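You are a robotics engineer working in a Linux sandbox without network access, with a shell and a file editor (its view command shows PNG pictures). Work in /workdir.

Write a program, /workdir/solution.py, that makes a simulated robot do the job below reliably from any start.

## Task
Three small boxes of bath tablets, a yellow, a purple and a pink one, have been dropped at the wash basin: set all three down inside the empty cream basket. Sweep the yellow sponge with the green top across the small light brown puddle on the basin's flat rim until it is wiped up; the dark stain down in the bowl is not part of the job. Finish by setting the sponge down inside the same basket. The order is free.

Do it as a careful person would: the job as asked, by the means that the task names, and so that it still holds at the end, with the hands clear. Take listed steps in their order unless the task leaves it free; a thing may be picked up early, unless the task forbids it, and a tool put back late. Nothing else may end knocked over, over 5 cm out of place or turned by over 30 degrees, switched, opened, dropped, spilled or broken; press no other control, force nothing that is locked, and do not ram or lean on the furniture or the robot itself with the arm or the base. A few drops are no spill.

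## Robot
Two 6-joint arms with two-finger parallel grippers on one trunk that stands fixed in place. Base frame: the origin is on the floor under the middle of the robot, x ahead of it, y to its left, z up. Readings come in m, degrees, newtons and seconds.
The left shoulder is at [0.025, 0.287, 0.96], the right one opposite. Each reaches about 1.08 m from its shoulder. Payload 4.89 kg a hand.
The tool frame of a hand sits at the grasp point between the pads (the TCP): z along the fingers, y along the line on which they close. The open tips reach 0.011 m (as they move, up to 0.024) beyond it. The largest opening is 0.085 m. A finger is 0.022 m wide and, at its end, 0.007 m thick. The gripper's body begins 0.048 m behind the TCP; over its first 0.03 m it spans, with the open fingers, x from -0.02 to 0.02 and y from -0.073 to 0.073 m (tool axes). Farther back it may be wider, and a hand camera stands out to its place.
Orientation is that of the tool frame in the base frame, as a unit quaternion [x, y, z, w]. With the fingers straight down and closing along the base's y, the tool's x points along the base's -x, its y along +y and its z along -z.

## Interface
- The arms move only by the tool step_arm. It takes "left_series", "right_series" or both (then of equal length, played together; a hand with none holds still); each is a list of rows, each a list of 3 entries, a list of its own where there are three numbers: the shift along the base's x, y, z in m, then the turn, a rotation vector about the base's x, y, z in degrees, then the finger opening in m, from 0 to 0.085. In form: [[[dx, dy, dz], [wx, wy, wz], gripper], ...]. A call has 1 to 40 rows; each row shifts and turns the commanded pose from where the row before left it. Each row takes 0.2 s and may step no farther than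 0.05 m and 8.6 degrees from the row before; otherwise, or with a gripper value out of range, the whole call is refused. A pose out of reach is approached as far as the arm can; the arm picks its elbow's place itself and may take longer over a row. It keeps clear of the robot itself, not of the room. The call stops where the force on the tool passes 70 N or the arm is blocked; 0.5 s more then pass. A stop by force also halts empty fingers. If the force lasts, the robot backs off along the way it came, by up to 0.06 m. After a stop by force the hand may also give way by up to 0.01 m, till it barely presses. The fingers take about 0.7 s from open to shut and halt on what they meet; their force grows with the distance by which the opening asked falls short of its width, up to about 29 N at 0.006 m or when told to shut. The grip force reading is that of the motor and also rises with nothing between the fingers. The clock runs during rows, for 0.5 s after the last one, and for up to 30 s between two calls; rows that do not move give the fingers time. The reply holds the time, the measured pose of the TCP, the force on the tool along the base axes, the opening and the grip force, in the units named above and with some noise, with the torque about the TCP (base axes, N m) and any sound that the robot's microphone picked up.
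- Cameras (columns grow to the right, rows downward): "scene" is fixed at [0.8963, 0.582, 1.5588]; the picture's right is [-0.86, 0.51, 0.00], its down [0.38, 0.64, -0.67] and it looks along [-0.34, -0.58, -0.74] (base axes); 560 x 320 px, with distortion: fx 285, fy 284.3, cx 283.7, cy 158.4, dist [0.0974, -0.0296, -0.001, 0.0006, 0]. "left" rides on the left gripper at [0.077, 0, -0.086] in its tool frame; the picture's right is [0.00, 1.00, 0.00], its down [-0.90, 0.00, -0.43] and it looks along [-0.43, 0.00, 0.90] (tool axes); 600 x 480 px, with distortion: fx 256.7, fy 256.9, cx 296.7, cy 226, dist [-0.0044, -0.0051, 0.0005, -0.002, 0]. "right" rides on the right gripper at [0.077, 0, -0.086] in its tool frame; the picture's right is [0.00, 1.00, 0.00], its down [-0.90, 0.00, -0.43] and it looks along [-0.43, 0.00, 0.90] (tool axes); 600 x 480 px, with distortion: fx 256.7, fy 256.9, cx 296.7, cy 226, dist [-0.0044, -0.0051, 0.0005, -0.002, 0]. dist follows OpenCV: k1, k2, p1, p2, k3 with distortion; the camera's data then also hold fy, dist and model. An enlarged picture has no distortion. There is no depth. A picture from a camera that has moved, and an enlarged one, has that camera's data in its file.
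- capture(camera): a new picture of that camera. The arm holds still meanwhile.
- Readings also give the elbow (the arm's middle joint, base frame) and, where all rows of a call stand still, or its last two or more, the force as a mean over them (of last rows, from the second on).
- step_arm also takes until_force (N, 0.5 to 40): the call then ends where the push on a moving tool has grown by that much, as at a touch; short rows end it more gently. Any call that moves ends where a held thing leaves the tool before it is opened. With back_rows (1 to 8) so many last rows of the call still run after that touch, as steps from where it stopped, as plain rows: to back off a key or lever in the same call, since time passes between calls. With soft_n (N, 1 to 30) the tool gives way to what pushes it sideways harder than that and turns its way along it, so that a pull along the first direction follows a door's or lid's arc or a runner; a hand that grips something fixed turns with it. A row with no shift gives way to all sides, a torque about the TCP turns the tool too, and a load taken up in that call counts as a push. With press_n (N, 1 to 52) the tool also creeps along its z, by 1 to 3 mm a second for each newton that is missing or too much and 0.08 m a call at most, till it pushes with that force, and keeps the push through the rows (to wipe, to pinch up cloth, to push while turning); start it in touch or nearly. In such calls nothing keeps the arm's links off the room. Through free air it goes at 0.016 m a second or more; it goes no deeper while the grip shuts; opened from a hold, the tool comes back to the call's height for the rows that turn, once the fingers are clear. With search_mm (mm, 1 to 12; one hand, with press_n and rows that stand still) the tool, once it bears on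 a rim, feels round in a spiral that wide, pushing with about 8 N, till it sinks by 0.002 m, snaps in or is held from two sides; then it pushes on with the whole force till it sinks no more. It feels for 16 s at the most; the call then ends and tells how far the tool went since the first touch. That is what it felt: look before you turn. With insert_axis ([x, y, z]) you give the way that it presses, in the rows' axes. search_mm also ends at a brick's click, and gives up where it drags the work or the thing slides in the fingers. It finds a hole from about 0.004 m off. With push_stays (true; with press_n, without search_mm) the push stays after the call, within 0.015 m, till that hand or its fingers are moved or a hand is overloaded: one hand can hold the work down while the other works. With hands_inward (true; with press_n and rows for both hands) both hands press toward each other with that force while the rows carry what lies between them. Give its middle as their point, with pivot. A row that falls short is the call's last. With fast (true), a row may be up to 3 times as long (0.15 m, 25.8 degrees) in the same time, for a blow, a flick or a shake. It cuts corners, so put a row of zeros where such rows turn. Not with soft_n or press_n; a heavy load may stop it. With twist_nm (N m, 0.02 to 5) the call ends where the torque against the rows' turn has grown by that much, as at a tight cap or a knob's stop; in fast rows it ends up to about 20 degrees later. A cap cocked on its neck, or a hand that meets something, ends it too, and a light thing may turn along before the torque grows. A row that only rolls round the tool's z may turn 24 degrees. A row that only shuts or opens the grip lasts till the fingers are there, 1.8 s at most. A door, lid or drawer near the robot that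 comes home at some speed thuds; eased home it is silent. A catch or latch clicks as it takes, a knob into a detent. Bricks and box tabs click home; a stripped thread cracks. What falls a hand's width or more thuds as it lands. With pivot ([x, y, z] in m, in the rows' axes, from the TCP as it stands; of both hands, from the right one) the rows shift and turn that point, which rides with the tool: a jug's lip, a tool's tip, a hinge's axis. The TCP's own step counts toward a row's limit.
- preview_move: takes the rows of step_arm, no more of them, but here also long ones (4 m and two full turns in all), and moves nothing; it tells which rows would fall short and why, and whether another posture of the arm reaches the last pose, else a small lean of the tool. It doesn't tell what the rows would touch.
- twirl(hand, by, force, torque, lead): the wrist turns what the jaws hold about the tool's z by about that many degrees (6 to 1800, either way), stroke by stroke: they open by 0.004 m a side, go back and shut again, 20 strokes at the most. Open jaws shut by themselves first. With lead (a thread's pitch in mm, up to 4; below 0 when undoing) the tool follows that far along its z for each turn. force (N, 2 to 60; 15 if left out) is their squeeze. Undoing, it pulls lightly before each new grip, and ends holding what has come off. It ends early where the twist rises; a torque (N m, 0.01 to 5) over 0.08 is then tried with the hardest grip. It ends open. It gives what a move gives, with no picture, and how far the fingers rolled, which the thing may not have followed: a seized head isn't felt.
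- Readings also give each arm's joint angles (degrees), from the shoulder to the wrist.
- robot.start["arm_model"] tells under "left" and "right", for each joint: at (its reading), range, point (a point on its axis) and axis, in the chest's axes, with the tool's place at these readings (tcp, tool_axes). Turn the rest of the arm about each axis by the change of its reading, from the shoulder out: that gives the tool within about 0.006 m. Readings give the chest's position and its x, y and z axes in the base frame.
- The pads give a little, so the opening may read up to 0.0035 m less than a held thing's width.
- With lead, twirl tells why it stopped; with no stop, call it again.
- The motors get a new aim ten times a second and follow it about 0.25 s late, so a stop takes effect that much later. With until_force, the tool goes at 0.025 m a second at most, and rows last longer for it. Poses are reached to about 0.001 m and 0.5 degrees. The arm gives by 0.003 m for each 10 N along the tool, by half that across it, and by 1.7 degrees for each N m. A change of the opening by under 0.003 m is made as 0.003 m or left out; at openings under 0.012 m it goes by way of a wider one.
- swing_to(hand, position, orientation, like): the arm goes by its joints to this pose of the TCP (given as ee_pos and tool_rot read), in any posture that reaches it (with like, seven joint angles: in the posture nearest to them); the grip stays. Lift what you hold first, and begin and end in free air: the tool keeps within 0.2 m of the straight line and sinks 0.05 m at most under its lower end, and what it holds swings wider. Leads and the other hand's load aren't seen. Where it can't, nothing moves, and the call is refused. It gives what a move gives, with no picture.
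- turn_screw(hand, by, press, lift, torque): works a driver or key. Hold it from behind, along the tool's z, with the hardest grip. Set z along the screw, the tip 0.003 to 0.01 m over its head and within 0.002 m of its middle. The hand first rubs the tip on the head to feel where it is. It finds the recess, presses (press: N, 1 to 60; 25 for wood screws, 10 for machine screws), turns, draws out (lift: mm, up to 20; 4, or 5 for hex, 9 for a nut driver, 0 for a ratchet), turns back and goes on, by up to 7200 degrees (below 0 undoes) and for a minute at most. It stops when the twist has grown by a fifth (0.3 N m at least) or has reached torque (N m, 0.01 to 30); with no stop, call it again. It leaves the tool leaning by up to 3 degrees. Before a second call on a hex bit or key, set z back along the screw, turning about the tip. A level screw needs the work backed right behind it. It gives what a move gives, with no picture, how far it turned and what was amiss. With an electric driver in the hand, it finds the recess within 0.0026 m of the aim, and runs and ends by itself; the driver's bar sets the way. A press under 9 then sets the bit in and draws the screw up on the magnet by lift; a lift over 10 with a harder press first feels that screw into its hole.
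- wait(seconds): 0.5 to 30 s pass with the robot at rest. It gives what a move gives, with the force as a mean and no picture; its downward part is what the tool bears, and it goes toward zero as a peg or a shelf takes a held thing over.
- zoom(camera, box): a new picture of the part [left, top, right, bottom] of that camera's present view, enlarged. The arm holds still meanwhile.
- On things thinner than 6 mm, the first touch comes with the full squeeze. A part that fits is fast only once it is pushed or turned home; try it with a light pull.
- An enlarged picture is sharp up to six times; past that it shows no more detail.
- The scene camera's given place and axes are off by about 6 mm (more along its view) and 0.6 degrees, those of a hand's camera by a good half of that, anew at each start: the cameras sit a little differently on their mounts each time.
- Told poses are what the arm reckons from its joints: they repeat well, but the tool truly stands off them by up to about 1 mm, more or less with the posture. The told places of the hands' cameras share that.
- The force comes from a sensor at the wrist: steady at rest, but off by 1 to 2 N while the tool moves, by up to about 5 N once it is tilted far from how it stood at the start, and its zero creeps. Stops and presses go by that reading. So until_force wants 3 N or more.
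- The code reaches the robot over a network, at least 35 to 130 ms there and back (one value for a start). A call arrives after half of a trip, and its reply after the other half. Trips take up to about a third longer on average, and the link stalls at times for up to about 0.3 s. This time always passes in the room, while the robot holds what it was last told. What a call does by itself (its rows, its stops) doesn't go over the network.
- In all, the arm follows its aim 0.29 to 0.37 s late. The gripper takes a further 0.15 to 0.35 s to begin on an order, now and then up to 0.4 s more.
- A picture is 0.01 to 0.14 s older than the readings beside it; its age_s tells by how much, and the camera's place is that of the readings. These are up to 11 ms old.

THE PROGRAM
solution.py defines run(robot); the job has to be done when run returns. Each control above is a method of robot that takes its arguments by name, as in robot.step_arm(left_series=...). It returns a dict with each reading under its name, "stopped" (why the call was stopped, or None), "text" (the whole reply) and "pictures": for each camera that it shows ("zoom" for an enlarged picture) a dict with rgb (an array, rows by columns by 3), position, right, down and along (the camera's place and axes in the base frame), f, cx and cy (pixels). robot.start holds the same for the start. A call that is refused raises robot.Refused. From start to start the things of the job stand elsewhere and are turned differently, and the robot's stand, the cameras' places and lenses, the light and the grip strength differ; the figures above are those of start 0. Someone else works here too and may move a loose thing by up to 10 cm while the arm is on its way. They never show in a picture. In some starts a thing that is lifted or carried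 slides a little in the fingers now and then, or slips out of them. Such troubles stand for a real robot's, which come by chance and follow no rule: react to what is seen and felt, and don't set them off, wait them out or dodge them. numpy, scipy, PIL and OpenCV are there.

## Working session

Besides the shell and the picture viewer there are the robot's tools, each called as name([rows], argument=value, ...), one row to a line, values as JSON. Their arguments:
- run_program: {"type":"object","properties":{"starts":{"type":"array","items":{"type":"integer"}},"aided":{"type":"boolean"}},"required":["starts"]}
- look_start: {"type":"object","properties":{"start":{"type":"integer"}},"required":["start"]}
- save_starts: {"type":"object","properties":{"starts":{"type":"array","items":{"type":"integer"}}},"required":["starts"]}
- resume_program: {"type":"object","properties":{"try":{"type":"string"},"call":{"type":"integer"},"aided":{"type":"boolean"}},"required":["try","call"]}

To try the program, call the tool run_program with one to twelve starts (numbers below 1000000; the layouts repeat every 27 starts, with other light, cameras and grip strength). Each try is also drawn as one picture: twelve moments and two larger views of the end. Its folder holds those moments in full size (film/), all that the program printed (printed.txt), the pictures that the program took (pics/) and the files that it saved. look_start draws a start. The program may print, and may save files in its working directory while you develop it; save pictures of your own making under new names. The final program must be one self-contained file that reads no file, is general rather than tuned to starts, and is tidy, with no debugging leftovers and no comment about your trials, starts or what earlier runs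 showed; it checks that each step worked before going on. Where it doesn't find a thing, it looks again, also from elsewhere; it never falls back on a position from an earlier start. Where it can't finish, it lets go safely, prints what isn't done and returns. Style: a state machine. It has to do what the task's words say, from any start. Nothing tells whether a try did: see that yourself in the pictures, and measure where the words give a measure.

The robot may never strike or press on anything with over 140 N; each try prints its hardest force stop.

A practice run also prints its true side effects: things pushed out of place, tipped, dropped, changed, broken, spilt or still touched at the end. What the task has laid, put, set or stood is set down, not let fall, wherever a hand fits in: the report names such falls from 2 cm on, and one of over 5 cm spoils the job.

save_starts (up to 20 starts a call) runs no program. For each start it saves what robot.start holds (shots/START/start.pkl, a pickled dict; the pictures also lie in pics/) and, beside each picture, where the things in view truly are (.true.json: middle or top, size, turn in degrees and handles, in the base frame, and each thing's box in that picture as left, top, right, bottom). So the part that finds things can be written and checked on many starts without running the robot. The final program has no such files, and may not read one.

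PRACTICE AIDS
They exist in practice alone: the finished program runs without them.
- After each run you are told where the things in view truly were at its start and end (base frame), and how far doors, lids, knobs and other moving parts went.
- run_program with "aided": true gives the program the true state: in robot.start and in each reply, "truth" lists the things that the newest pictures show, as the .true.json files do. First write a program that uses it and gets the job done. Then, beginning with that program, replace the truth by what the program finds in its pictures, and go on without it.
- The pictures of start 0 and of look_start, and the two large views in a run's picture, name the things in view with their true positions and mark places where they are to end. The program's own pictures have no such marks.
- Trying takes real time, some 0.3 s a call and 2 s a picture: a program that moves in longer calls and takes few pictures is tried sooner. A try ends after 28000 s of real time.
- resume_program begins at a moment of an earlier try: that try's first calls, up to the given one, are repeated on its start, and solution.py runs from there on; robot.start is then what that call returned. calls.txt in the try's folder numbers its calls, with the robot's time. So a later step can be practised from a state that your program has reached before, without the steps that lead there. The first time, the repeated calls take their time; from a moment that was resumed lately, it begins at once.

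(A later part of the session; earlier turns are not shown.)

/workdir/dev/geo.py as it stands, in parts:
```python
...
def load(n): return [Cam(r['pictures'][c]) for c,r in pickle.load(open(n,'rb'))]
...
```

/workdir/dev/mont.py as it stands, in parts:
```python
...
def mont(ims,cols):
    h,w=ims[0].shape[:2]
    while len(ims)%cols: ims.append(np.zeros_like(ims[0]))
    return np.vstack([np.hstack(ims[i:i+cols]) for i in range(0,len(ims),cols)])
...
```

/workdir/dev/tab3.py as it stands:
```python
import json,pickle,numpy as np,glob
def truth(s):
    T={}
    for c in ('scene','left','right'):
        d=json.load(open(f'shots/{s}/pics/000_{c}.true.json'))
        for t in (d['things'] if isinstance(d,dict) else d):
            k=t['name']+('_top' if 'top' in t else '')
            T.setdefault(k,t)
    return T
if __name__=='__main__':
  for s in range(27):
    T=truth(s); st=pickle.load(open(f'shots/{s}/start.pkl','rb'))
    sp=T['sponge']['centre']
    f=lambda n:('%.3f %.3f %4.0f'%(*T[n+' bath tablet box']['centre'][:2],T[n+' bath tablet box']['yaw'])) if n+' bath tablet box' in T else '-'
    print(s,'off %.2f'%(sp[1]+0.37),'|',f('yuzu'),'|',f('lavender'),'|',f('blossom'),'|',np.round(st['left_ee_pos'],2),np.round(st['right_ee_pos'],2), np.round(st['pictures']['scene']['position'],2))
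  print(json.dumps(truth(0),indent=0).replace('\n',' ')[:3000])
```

```bash
cd /workdir; cat dev/t7.py; cat dev/mont.py; python - <<'E'
import pickle,numpy as np
sh=pickle.load(open('runs/003_start0/survey.pkl','rb'))
for i,(c,r) in enumerate(sh):
    if c!='scene': print(i,c,np.round(r['pictures'][c]['position'],2),np.round(r['pictures'][c]['along'],2))
E
```

```text
import sys,glob; sys.path.insert(0,'dev')
from geo import *
from mont import mont
C=load('runs/003_start0/survey.pkl')
print('slot',tri([(C[1],(386,167)),(C[3],(327,103)),(C[19],(515,326)),(C[21],(381,234)),(C[25],(241,148)),(C[31],(276,252)),(C[33],(131,267)),(C[35],(86,310))]))
print('plug',tri([(C[15],(371,188)),(C[17],(314,234)),(C[19],(432,234)),(C[21],(335,158)),(C[31],(232,172)),(C[33],(112,195)),(C[35],(71,215)),(C[39],(281,262))]))
ims=[]
for i in (23,0,17,21,33,39):
    ims.append(ortho(C[i],0.658,0.82,0.92,-0.07,0.03,0.0004,0.02)[:250,:250])
for i in (23,0,17,21,33,31):
    ims.append(ortho(C[i],0.76,0.90,1.0,0.02,0.12,0.0004,0.02)[:250,:250])
def st(s,c): return Cam(pickle.load(open(f'shots/{s}/start.pkl','rb'))['pictures'][c])
a=mont(ims,6)
b=np.vstack([ortho(st(s,c),0.785,0.48,0.68,-0.55,0.5,0.0007)[:280,:1500] for s,c in((2,'right'),(2,'left'),(13,'right'),(10,'left'))])
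cv2.imwrite('dev/m1.png',np.vstack([a,b]))
import pickle,sys,numpy as np,cv2
def mont(ims,cols):
    h,w=ims[0].shape[:2]
    while len(ims)%cols: ims.append(np.zeros_like(ims[0]))
    return np.vstack([np.hstack(ims[i:i+cols]) for i in range(0,len(ims),cols)])
if __name__=='__main__':
    cam=sys.argv[1]; out=sys.argv[2]; cols=int(sys.argv[3]); ims=[]
    for s in sys.argv[4:]:
        d=pickle.load(open(f'shots/{s}/start.pkl','rb'))
        im=d['pictures'][cam]['rgb'][:,:,::-1].copy()
        cv2.putText(im,s,(5,25),0,0.9,(0,0,255),2); ims.append(im)
    cv2.imwrite(out,mont(ims,cols))
0 left [0.37 0.33 1.24] [ 0.43 -0.   -0.9 ]
1 right [ 0.44 -0.15  1.11] [ 0.94 -0.   -0.33]
3 right [0.44 0.   1.08] [ 1.   -0.   -0.08]
5 right [ 0.49 -0.15  1.21] [0.99 0.   0.1 ]
7 right [ 0.47 -0.07  1.11] [ 0.66 -0.67 -0.34]
9 right [ 0.66 -0.04  1.11] [ 0.33 -0.89 -0.33]
11 right [ 0.51 -0.09  1.24] [ 0.34 -0.92 -0.17]
13 right [ 0.66 -0.05  1.  ] [ 0.24 -0.67 -0.7 ]
15 right [ 0.6  -0.15  1.  ] [ 0.72  0.   -0.7 ]
17 right [ 0.67 -0.05  1.03] [ 0.43 -0.   -0.9 ]
19 right [ 0.67 -0.25  1.04] [ 0.43  0.   -0.9 ]
21 right [ 0.6 -0.1  1.1] [ 0.71 -0.   -0.7 ]
23 right [ 0.37 -0.25  1.23] [ 0.43  0.   -0.9 ]
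25 left [0.43 0.2  1.16] [ 0.94 -0.   -0.34]
27 left [0.52 0.12 1.26] [ 0.67  0.66 -0.33]
29 left [0.59 0.05 1.13] [ 0.43  0.75 -0.5 ]
31 left [0.6  0.1  1.05] [ 0.71  0.   -0.7 ]
33 left [0.7  0.35 1.14] [ 0.43 -0.   -0.9 ]
35 left [0.7  0.35 1.03] [ 0.43  0.   -0.9 ]
37 left [0.67 0.1  1.03] [ 0.43  0.   -0.9 ]
39 left [ 0.67 -0.    0.94] [ 0.44 -0.   -0.9 ]
```

View /workdir/dev/m1.png

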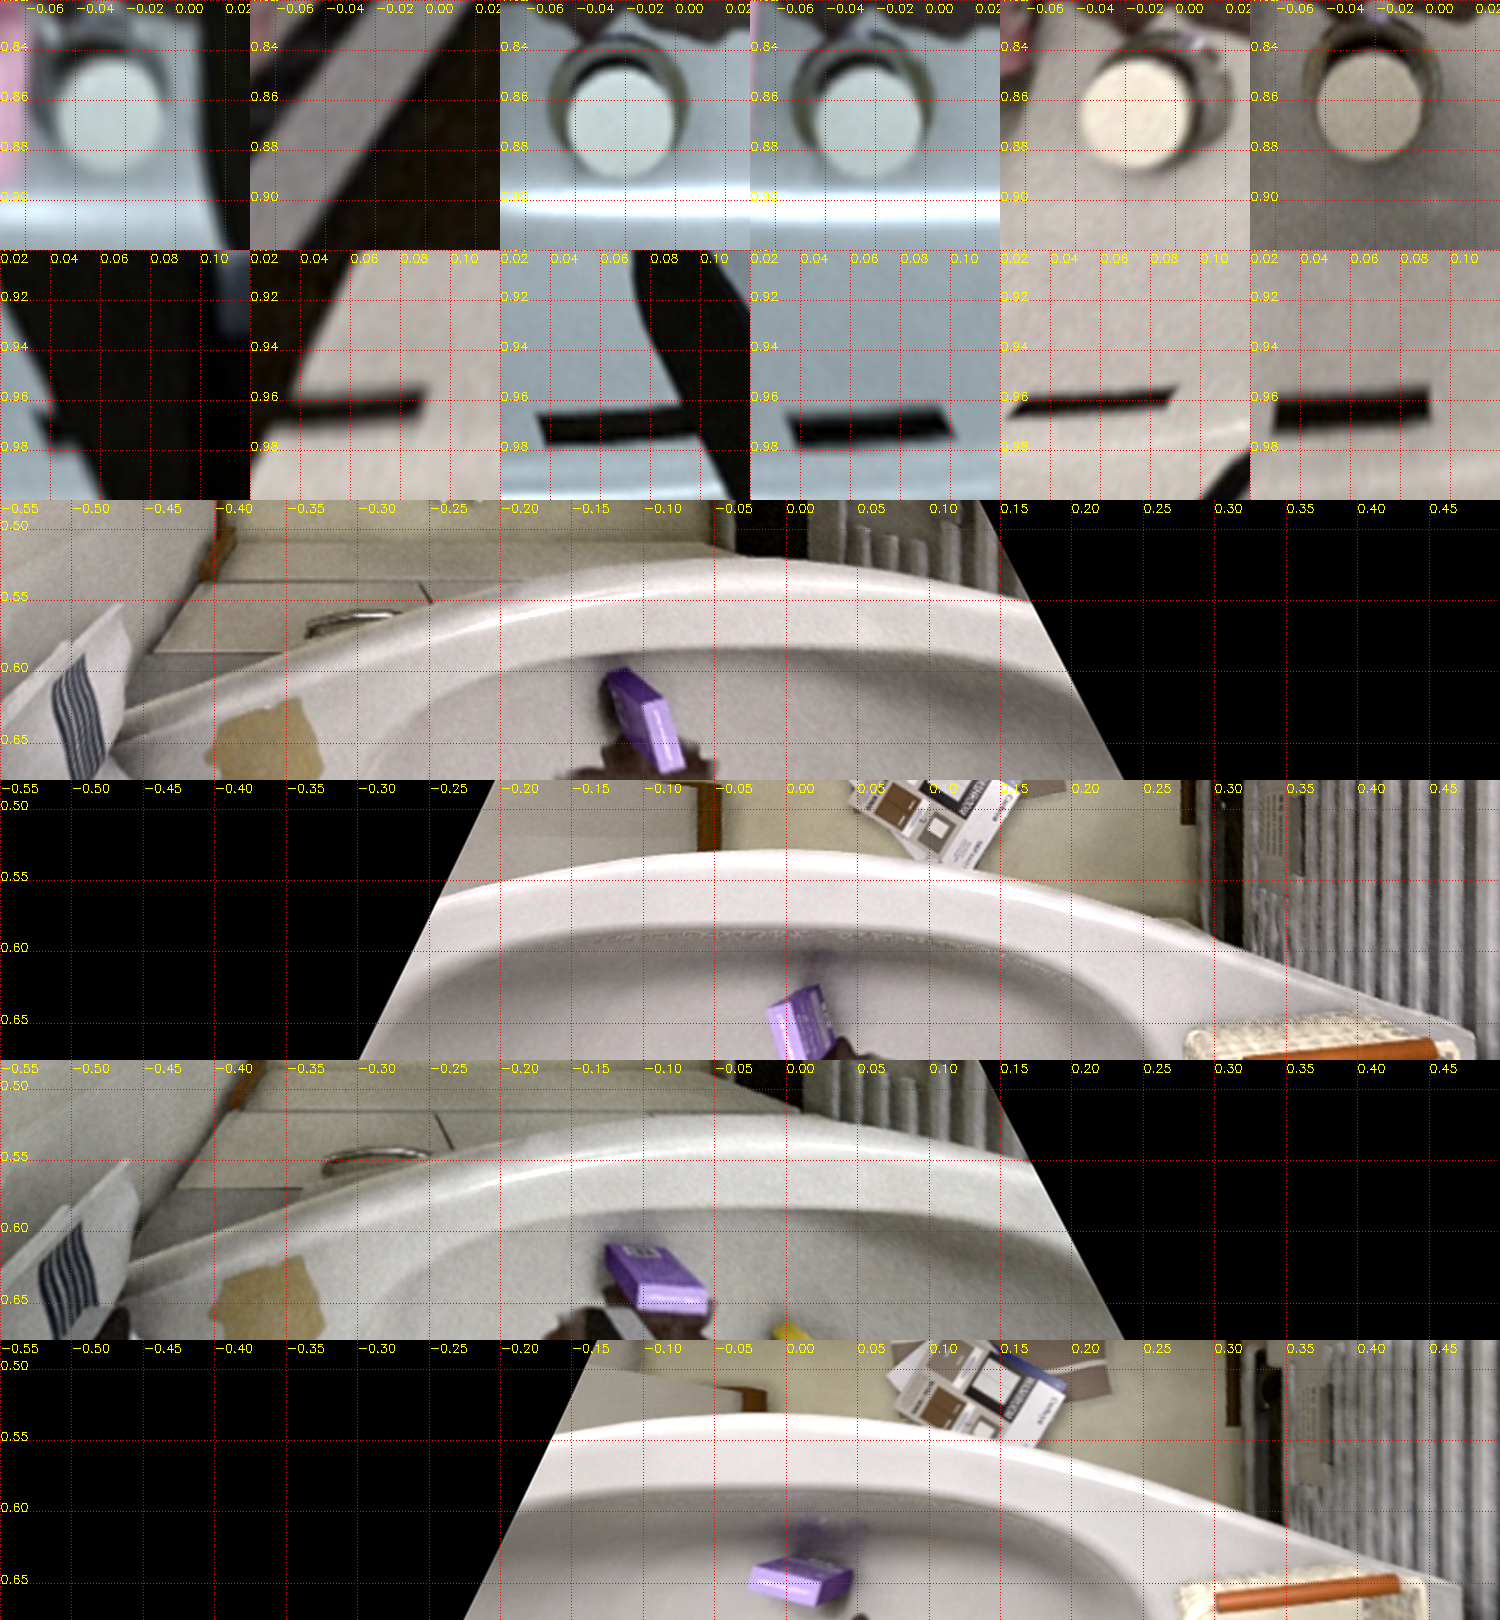

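```bash
mkdir -p /workdir/src; cd /workdir; cat > src/p1.py <<'E'
"""Tidy the wash basin: three boxes into the basket, wipe up the puddle, sponge into the basket.

Everything loose is found in the hand cameras' pictures.  Only the left arm reaches the basket
and only the right arm reaches the puddle, so a thing that has to change hands is set down on
the clean part of the bowl's floor and taken up again.  Lengths are in metres.
"""
import itertools

import cv2
import numpy as np
from scipy.spatial.transform import Rotation

HANDS = ("left", "right")
BOXES = ("yellow box", "purple box", "pink box")
SPONGE = "sponge"
THINGS = BOXES + (SPONGE,)
SIZE = {**dict.fromkeys(BOXES, np.array([0.022, 0.06, 0.06])), SPONGE: np.array([0.09, 0.06, 0.032])}
MAX_OPENING = 0.085


# ------------------------------------------------------------------ geometry

CORNERS = np.array(list(itertools.product((-0.5, 0.5), repeat=3)))
EDGES = np.array([(a, a | bit) for a in range(8) for bit in (1, 2, 4) if not a & bit])


def make_pose(position, axes=np.eye(3)):
    """4 x 4 poses from positions and rotation matrices, one or many of either."""
    position, axes = np.asarray(position, float), np.asarray(axes, float)
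    pose = np.zeros(np.broadcast_shapes(position.shape[:-1], axes.shape[:-2]) + (4, 4))
    pose[..., :3, :3], pose[..., :3, 3], pose[..., 3, 3] = axes, position, 1.0
    return pose


def turn(axis, degrees):
    """Rotation matrices about the x, y or z axis."""
    vectors = np.asarray(degrees, float)[..., None] * np.eye(3)["xyz".index(axis)]
    matrices = Rotation.from_rotvec(vectors.reshape(-1, 3), degrees=True).as_matrix()
    return matrices.reshape(vectors.shape + (3,))


def raised(pose, height):
    return make_pose(np.asarray(height, float)[..., None] * [0, 0, 1]) @ pose


def transform(pose, points):
    return points @ np.swapaxes(pose[..., :3, :3], -1, -2) + pose[..., None, :3, 3]


def grid(*ranges):
    return np.array(list(itertools.product(*ranges)), float)


def stack_xyz(x, y, z):
    return np.stack(np.broadcast_arrays(x, y, z), -1)


def angle_between(a, b):
    return np.degrees(Rotation.from_matrix(a[:3, :3].T @ b[:3, :3]).magnitude())


class Block:
    """A cuboid with its pose and size."""

    def __init__(self, pose, size):
        self.pose, self.size = pose, np.asarray(size, float)
        self.centre = pose[:3, 3]

    def corners(self):
        return transform(self.pose, CORNERS * self.size)

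    def local(self, points):
        return (points - self.centre) @ self.pose[:3, :3]

    def gap(self, points):
        """Signed distance of points from the block."""
        x, y, z = np.moveaxis(np.abs(self.local(points)) - self.size / 2, -1, 0)
        outside = np.sqrt(np.maximum(x, 0) ** 2 + np.maximum(y, 0) ** 2 + np.maximum(z, 0) ** 2)
        return outside + np.minimum(np.maximum(np.maximum(x, y), z), 0)

    def differs_by(self, other):
        """How far a corner of this block lies from the nearest corner of the other, at most."""
        return np.linalg.norm(self.corners()[:, None] - other.corners(), axis=-1).min(1).max()

    def relabelled(self):
        """The same block in each of its four frames whose z points up."""
        up = np.argmax(np.abs(self.pose[2, :3]))
        z = self.pose[:3, up] * np.sign(self.pose[2, up])
        frames = []
        for across, sign in itertools.product({0, 1, 2} - {up}, (1, -1)):
            y = self.pose[:3, across] * sign
            axes = np.column_stack([np.cross(y, z), y, z])
            frames.append(Block(make_pose(self.centre, axes), self.size[[3 - up - across, across, up]]))
        return frames


def block_between(frame, x0, x1, y0, y1, z0, z1):
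    middle = make_pose([(x0 + x1) / 2, (y0 + y1) / 2, (z0 + z1) / 2])
    return Block(frame @ middle, [x1 - x0, y1 - y0, z1 - z0])


def surface_points(corners, spacing=0.01):
    """Points on the faces of a body with eight corners, ordered like CORNERS."""
    counts = [int(np.ceil(np.linalg.norm(corners[bit] - corners[0]) / spacing)) + 1 for bit in (4, 2, 1)]
    shares = grid(*(np.linspace(0, 1, max(count, 2)) for count in counts))
    shares = shares[((shares == 0) | (shares == 1)).any(1)]
    return np.where(CORNERS > 0, shares[:, None], 1 - shares[:, None]).prod(2) @ corners


def fingertip(opening):
    """How far the fingertips reach beyond the TCP."""
    return np.interp(opening, [0.03, 0.045, 0.06, 0.068, 0.085], [0.024, 0.022, 0.019, 0.0175, 0.011])


def gripper_parts(opening):
    """Eight-cornered pieces of the fingers, the body and (last) the camera, in the tool frame."""
    pad, tip = opening / 2, fingertip(opening)
    # Each part is lofted through rectangles: x from, x to, y from, y to, z.
    finger = [(-0.011, 0.011, pad, pad + 0.0075, tip),
              (-0.011, 0.011, pad, pad + 0.0125, tip - 0.016),
              (-0.012, 0.012, pad, pad + 0.014, tip - 0.038),
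              (-0.016, 0.016, pad, pad + 0.032, tip - 0.045),
              (-0.019, 0.019, 0.012 + pad / 4, 0.07, -0.073),
              (-0.019, 0.019, 0.012, 0.066, -0.095)]
    mirrored = [(x0, x1, -y1, -y0, z) for x0, x1, y0, y1, z in finger]
    body = [(-0.02, 0.02, -0.02, 0.02, -0.048), (-0.032, 0.032, -0.036, 0.036, -0.082)]
    back = [(-0.053, 0.036, -0.034, 0.034, -0.084), (-0.053, 0.036, -0.034, 0.034, -0.12)]
    camera = [(0.065, 0.098, -0.017, 0.017, -0.083), (0.03, 0.098, -0.017, 0.017, -0.115)]
    return [np.array([(r[i], r[2 + j], r[4]) for i in (0, 1) for j in (0, 1) for r in pair])
            for loft in (finger, mirrored, body, back, camera) for pair in zip(loft, loft[1:])]


def gripper_points(opening):
    return np.vstack([surface_points(part, 0.013) for part in gripper_parts(opening)])


# ------------------------------------------------------------------ the furniture

class Basin:
    """The shape of the wash basin and its surroundings, about the middle of the bowl."""

    RIM, FLOOR = 0.79, 0.643
    HALF_AXES, SQUARENESS = np.array([0.19, 0.29]), 2.4
    PROFILE = np.array([(0.0, 0.0), (0.69, 0.0), (0.755, 0.01), (0.825, 0.029), (0.88, 0.05),
                        (0.935, 0.088), (0.985, 0.134), (1.0, 0.147)])  # radius share, height
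    FRONT = np.array([(0.0, -0.248), (0.1, -0.241), (0.2, -0.219), (0.3, -0.188), (0.5, -0.125)])  # |y|, x
    BACK, SIDE = 0.225, 0.49
    PLUG, OVERFLOW = np.array([0.093, -0.003, 0.657]), np.array([0.182, 0.081, 0.77])
    FITTINGS = [  # x from, x to, y from, y to, z from, z to
        (-0.365, 0.5, -0.9, -0.492, 0.0, 2.0),       # side wall
        (-0.24, -0.065, -0.5, -0.425, 0.76, 1.36),   # towel
        (-0.017, 0.06, -0.5, -0.4, 0.7, 0.875),      # cup
        (0.06, 0.3, -0.5, -0.337, 0.7, 0.975),       # toothbrush and toothpaste
        (0.12, 0.3, -0.5, -0.267, 0.7, 0.975),       # toothbrush stand
        (0.185, 0.3, -0.292, -0.222, 0.7, 0.97),     # tap
        (0.17, 0.3, -0.097, -0.037, 0.8, 0.96),      # spout
        (0.225, 0.5, -0.5, 0.9, 0.0, 1.08),          # back wall
        (0.21, 0.5, -0.5, 0.9, 1.08, 2.0),           # mirror cabinet
        (0.155, 0.235, 0.228, 0.328, 0.7, 0.86),     # soap
        (-0.385, 0.3, 0.523, 1.1, 0.0, 1.015),       # washing machine
        (-0.285, -0.065, 0.528, 1.1, 0.9, 1.08),     # tray on the washing machine
        (0.069, 0.117, -0.027, 0.021, 0.6, 0.659)]   # plug

    def __init__(self, middle):
        self.origin = np.array([middle[0], middle[1], 0.0])
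        self.fittings = [block_between(make_pose(self.origin), *extent) for extent in self.FITTINGS]

    def radius(self, points):
        """Distance from the bowl's middle as a share of its outline, and metres per such share."""
        scaled = np.abs(points[..., :2] - self.origin[:2]) / self.HALF_AXES + 1e-6
        share = (scaled ** self.SQUARENESS).sum(-1) ** (1 / self.SQUARENESS)
        slope = (scaled / share[..., None]) ** (self.SQUARENESS - 1) / self.HALF_AXES
        return share, 1 / np.hypot(slope[..., 0], slope[..., 1])

    def height(self, points):
        return self.FLOOR + np.interp(self.radius(points)[0], *self.PROFILE.T)

    def beyond_edge(self, points):
        """How far points lie outside the counter, seen from above (below zero inside)."""
        x, y = points[..., 0] - self.origin[0], np.abs(points[..., 1] - self.origin[1])
        return np.maximum(np.maximum(np.interp(y, *self.FRONT.T) - x, x - self.BACK), y - self.SIDE)

    def gap(self, points):
        """A lower bound of the distance of points from the counter and the bowl."""
        share, scale = self.radius(points)
        in_bowl = np.full(share.shape, np.inf)
        for (r0, h0), (r1, h1) in zip(self.PROFILE, self.PROFILE[1:]):
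            slope = (h1 - h0) / (r1 - r0)
            above = points[..., 2] - self.FLOOR - h0 - slope * (share - r0)
            in_bowl = np.minimum(in_bowl, above / np.hypot(1, slope / scale))
        return np.maximum(np.maximum(in_bowl, points[..., 2] - self.RIM), self.beyond_edge(points))

    @classmethod
    def landmarks(cls):
        """Groups of point pairs, the first of which looks lighter than the second."""
        y = np.linspace(-0.42, 0.42, 29)
        edge = stack_xyz(np.interp(np.abs(y), *cls.FRONT.T), y, cls.RIM - 0.003)
        angle = np.radians(np.linspace(105, 255, 26))
        circle = np.column_stack([np.cos(angle), np.sin(angle)])
        outline = cls.HALF_AXES * np.sign(circle) * np.abs(circle) ** (2 / cls.SQUARENESS)
        spokes = stack_xyz(*circle[::2].T, 0.0)
        lip = stack_xyz(*outline.T, cls.RIM - 0.003)
        outward = stack_xyz(*circle.T, 0.0)
        slot = cls.OVERFLOW + np.outer([-0.025, -0.025, -0.025, 0, 0, 0.025, 0.025, 0.025], [0, 1, 0])
        up, side = np.array([0.008, 0, 0.014]), np.array([0, 0.013, 0])
        return [(edge + [0.007, 0, 0], edge - [0.007, 0, 0]),
                (lip + 0.008 * outward, lip - 0.008 * outward),
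                (cls.PLUG + 0.014 * spokes, cls.PLUG + 0.026 * spokes),
                (slot + [up, -up, -side, up, -up, up, -up, side], slot)]


class Basket:
    """The basket, in a frame on the middle of its floor with x pointing away from the handle."""

    FLOOR, HEIGHT, WALL = 0.793, 0.067, 0.005
    HALF_LENGTH, HALF_WIDTH = 0.13, 0.064
    HANDLE = (-0.143, -0.131, -0.05, 0.05, 0.071, 0.083)

    def __init__(self, x, y, yaw):
        self.place = np.array([x, y, yaw])
        self.pose = make_pose([x, y, self.FLOOR], turn("z", yaw))
        a, b, w, h = self.HALF_LENGTH, self.HALF_WIDTH, self.WALL, self.HEIGHT
        sides = [(a, a + w, -b, b), (-a - w, -a, -b, b), (-a - w, a + w, b, b + w), (-a - w, a + w, -b - w, -b)]
        self.walls = [block_between(self.pose, *side, 0, h) for side in sides]
        self.walls.append(block_between(self.pose, *self.HANDLE))
        self.inside = block_between(self.pose, -a, a, -b, b, 0, h)

    def covers(self, points, margin=0.0):
        """Whether points lie within the walls, seen from above."""
        return (np.abs(self.inside.local(points)[..., :2]) < self.inside.size[:2] / 2 + margin).all(-1)

    def holds(self, block):
        low_enough = block.centre[2] < self.FLOOR + self.HEIGHT
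        return low_enough and self.covers(block.corners(), 0.008).all()
E
cat > src/p2.py <<'E'


# ------------------------------------------------------------------ seeing

class View:
    """A picture with its camera's data; `hidden` marks the pixels that the own gripper covers."""

    def __init__(self, picture, tool=None, opening=None):
        self.rgb = cv2.GaussianBlur(np.asarray(picture["rgb"], np.float32), (0, 0), 0.8)
        self.position = np.array(picture["position"], float)
        self.axes = np.array([picture["right"], picture["down"], picture["along"]], float)
        self.focal = np.array([picture["f"], picture.get("fy", picture["f"])])
        self.middle = np.array([picture["cx"], picture["cy"]])
        self.lens = np.array(picture.get("dist", np.zeros(5)), float)
        self.hidden = np.zeros(self.rgb.shape[:2], bool)
        if tool is not None:
            for part in gripper_parts(opening)[:-2]:
                self.hidden |= self.outline(transform(tool, surface_points(part)), 6)

    def project(self, points):
        """Pixels of points; those behind or far beside the camera land far outside the picture."""
        x, y, z = np.moveaxis((points - self.position) @ self.axes.T, -1, 0)
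        z = np.maximum(z, np.maximum(np.hypot(x, y) / 2.2, 1e-3))
        x, y = x / z, y / z
        r2 = x * x + y * y
        k1, k2, p1, p2, k3 = self.lens
        bend = 1 + r2 * (k1 + r2 * (k2 + r2 * k3))
        u = x * bend + 2 * p1 * x * y + p2 * (r2 + 2 * x * x)
        v = y * bend + p1 * (r2 + 2 * y * y) + 2 * p2 * x * y
        return np.stack([u, v], -1) * self.focal + self.middle

    def on_level(self, pixels, height):
        """Where the rays through pixels meet a level plane."""
        matrix = np.array([[self.focal[0], 0, self.middle[0]], [0, self.focal[1], self.middle[1]], [0, 0, 1]])
        flat = cv2.undistortPoints(np.asarray(pixels, float).reshape(-1, 1, 2), matrix, self.lens)[:, 0]
        rays = np.column_stack([flat, np.ones(len(flat))]) @ self.axes
        return self.position + rays * ((height - self.position[2]) / np.minimum(rays[:, 2], -1e-3))[:, None]

    def outline(self, points, margin=0):
        """Mask of the convex hull of points, grown by a margin in pixels."""
        hull = cv2.convexHull(self.project(points).round().astype(np.int32))
        mask = cv2.fillConvexPoly(np.zeros(self.rgb.shape[:2], np.uint8), hull, 1)
        if margin:
            cv2.polylines(mask, [hull], True, 1, 2 * margin)
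        return mask > 0

    def sample(self, image, points):
        """Values of an image at points, and whether each point is in sight."""
        u, v = np.moveaxis(self.project(points).round().astype(int), -1, 0)
        rows, columns = self.hidden.shape
        row, column = np.clip(v, 0, rows - 1), np.clip(u, 0, columns - 1)
        return image[row, column], (row == v) & (column == u) & ~self.hidden[row, column]


def climb(score, starts, spread, rounds=12, count=120):
    """Maximise a score of parameter rows by sampling ever more closely round the best rows."""
    random = np.random.default_rng(0)
    rows, values = starts, score(starts)
    for scale in np.geomspace(1, 0.06, rounds):
        best = np.argsort(-values)[:12]
        rows, values = rows[best], values[best]
        a, b, c = rows[random.integers(len(rows), size=(3, count))]
        trials = a + 0.5 * random.random((count, 1)) * (b - c) + scale * random.normal(size=a.shape) * spread
        rows, values = np.vstack([rows, trials]), np.concatenate([values, score(trials)])
    return rows[np.argmax(values)], values.max()


def find_basin(views):
    """Slide the basin's landmarks over the pictures till their contrasts fit.  None if they don't."""
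    brightness = [np.log(view.rgb.mean(2) + 10) for view in views]

    def contrasts(middles):
        origins = stack_xyz(*middles.T, 0.0)[:, None]
        groups = []
        for light, dark in Basin.landmarks():
            total, count = 0.0, len(light) / 2
            for view, image in zip(views, brightness):
                (high, seen), (low, seen_too) = view.sample(image, origins + light), view.sample(image, origins + dark)
                total = total + (np.tanh((high - low) / 0.3) * (seen & seen_too)).sum(1)
                count = count + (seen & seen_too).sum(1)
            groups.append(total / count)
        return np.array(groups)

    ahead = grid(np.arange(0.6, 0.95, 0.006), np.arange(-0.3, 0.25, 0.006))
    middle, value = climb(lambda middles: contrasts(middles).sum(0), ahead, [0.004, 0.004], 6)
    if DEBUG: DEBUG(middle, value, contrasts(middle[None])[:, 0], ahead, contrasts(ahead).sum(0))
    return Basin(middle) if value > 0.8 else None
DEBUG=None
E
cat > dev/lib.py <<'E'
import sys,pickle,glob,time,json,os
sys.path.insert(0,'/workdir/dev')
from tab3 import truth
from mont import mont
for f in sorted(glob.glob('/workdir/src/p[0-9].py')): exec(compile(open(f).read(),f,'exec'))
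np.set_printoptions(precision=3,suppress=True,linewidth=200)
def start(s): return pickle.load(open(f'/workdir/shots/{s}/start.pkl','rb'))
def tool_of(r,h): return make_pose(r[h+'_ee_pos'],Rotation.from_quat(r[h+'_tool_rot']).as_matrix())
def start_views(st): return [View(st['pictures'][h],tool_of(st,h),st[h+'_opening']) for h in HANDS]+[View(st['pictures']['scene'])]
E
cat > dev/a1.py <<'E'
exec(open('/workdir/dev/lib.py').read())
for s in range(27):
    st=start(s); off=truth(s)['sponge']['centre'][1]+0.37
    def DEBUG(m,v,g,a,sc):
        far=np.linalg.norm(a-m,axis=1)>0.03
        print(s,((m-[0.775,-0.018+off])*1000).round(1),'%.2f'%v,g,'second %.2f'%sc[far].max(),a[far][sc[far].argmax()]-m)
    t=time.time(); V=start_views(st); find_basin(V)
print(time.time()-t)
ims=[]
for v in V[:2]:
    im=v.rgb[:,:,::-1].copy()*1.5; im[v.hidden]+=(0,0,60); ims.append(np.clip(im,0,255).astype(np.uint8))
cv2.imwrite('dev/m1.png',mont(ims,2))
E
python dev/a1.py
```

```text
0 [-8.4 -0.2] 2.65 [0.637 0.508 0.796 0.706] second 1.03 [-0.005  0.048]
1 [-3.3 -1. ] 2.14 [0.62  0.219 0.608 0.694] second 1.16 [-0.004  0.033]
2 [-3.8 -5. ] 2.00 [0.594 0.387 0.634 0.383] second 1.13 [0.003 0.053]
3 [ 0.5 -4.8] 1.82 [0.453 0.291 0.628 0.452] second 1.12 [-0.002  0.031]
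4 [-2.2 -6.9] 1.61 [0.62  0.404 0.375 0.207] second 0.95 [-0.005 -0.031]
5 [2.2 5.7] 2.06 [0.59  0.267 0.58  0.627] second 1.20 [-0.009 -0.032]
6 [-3.4  3.9] 2.53 [0.608 0.435 0.78  0.709] second 1.08 [ 0.002 -0.032]
7 [-6.6 -1.5] 2.03 [0.49  0.538 0.644 0.363] second 1.18 [-0.     0.033]
8 [-2.3 -1.7] 2.15 [0.563 0.521 0.694 0.376] second 1.18 [ 0.001 -0.03 ]
9 [-3.3  7.6] 2.53 [0.698 0.449 0.675 0.706] second 1.05 [-0.004 -0.034]
10 [-4.1  0.5] 2.09 [0.528 0.545 0.657 0.355] second 1.16 [-0.003 -0.031]
11 [ 1.5 -3.5] 2.17 [0.595 0.308 0.531 0.733] second 0.83 [ 0.003 -0.048]
12 [-1.5  0.9] 2.08 [0.537 0.273 0.712 0.563] second 0.99 [-0.011 -0.029]
13 [-2.4  3.2] 2.26 [0.597 0.409 0.727 0.53 ] second 1.10 [0.001 0.033]
14 [-9.1 -4.5] 1.67 [ 0.542  0.504  0.732 -0.111] second 0.92 [-0.004  0.043]
15 [-2.8 -8.4] 1.55 [ 0.635  0.424  0.63  -0.142] second 1.20 [-0.004  0.03 ]
16 [-3.8 -9.4] 1.89 [0.541 0.396 0.726 0.225] second 0.98 [0.003 0.037]
17 [ -9.3 -12.8] 1.62 [0.404 0.412 0.536 0.269] second 0.93 [-0.004  0.051]
18 [-4.  -0.9] 2.41 [0.659 0.418 0.708 0.63 ] second 1.00 [-0.003  0.035]
19 [-6.4  7.7] 1.79 [0.543 0.456 0.437 0.355] second 1.11 [-0.001 -0.034]
20 [-2.1 -4.7] 2.19 [0.613 0.27  0.662 0.65 ] second 0.98 [-0.005  0.043]
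21 [-1.8  5.2] 2.07 [0.557 0.388 0.498 0.631] second 1.12 [-0.005  0.039]
22 [-5.9  4.9] 2.37 [0.701 0.448 0.668 0.552] second 1.01 [-0.013  0.031]
23 [ 0.7 -3.3] 2.41 [0.646 0.323 0.709 0.728] second 1.03 [-0.002 -0.031]
24 [-0.1 -2.7] 1.84 [0.462 0.339 0.61  0.429] second 1.19 [-0.001  0.035]
25 [-3.6 13.5] 1.53 [0.507 0.468 0.235 0.322] second 1.01 [ 0.003 -0.033]
26 [ 3.8 -0.9] 1.54 [0.492 0.226 0.249 0.568] second 0.88 [-0.011 -0.031]
0.28420066833496094
```

```bash
cd /workdir; cat > dev/a2.py <<'E'
exec(open('/workdir/dev/lib.py').read())
ims=[]
def show(v):
    im=v.rgb[:,:,::-1].copy()*1.6; im=np.clip(im,0,255).astype(np.uint8)
    c,_=cv2.findContours(v.hidden.astype(np.uint8),cv2.RETR_LIST,cv2.CHAIN_APPROX_NONE); cv2.drawContours(im,c,-1,(0,0,255),1); ims.append(im)
for s in (3,8): show(start_views(start(s))[s%2])
def tool_from_cam(p):
    A=np.array([p['right'],p['down'],p['along']]); B=np.array([[0,1,0],[-0.9023,0,-0.431],[-0.431,0,0.9023]])
    R=A.T@B; return make_pose(p['position']-R@[0.077,0,-0.086],R)
sh=[r['pictures'][c] for c,r in pickle.load(open('runs/004_start0/survey.pkl','rb')) if c=='right']
for p,o in ((sh[1],0.08),(sh[5],0.0415)): show(View(p,tool_from_cam(p),o))
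sh=pickle.load(open('runs/003_start0/survey.pkl','rb'))
for i in (35,39): p=sh[i][1]['pictures']['left']; show(View(p,tool_from_cam(p),0.085))
cv2.imwrite('dev/m1.png',mont(ims,3))
print(len(gripper_points(0.085)))
E
python dev/a2.py
```

```text
690
```

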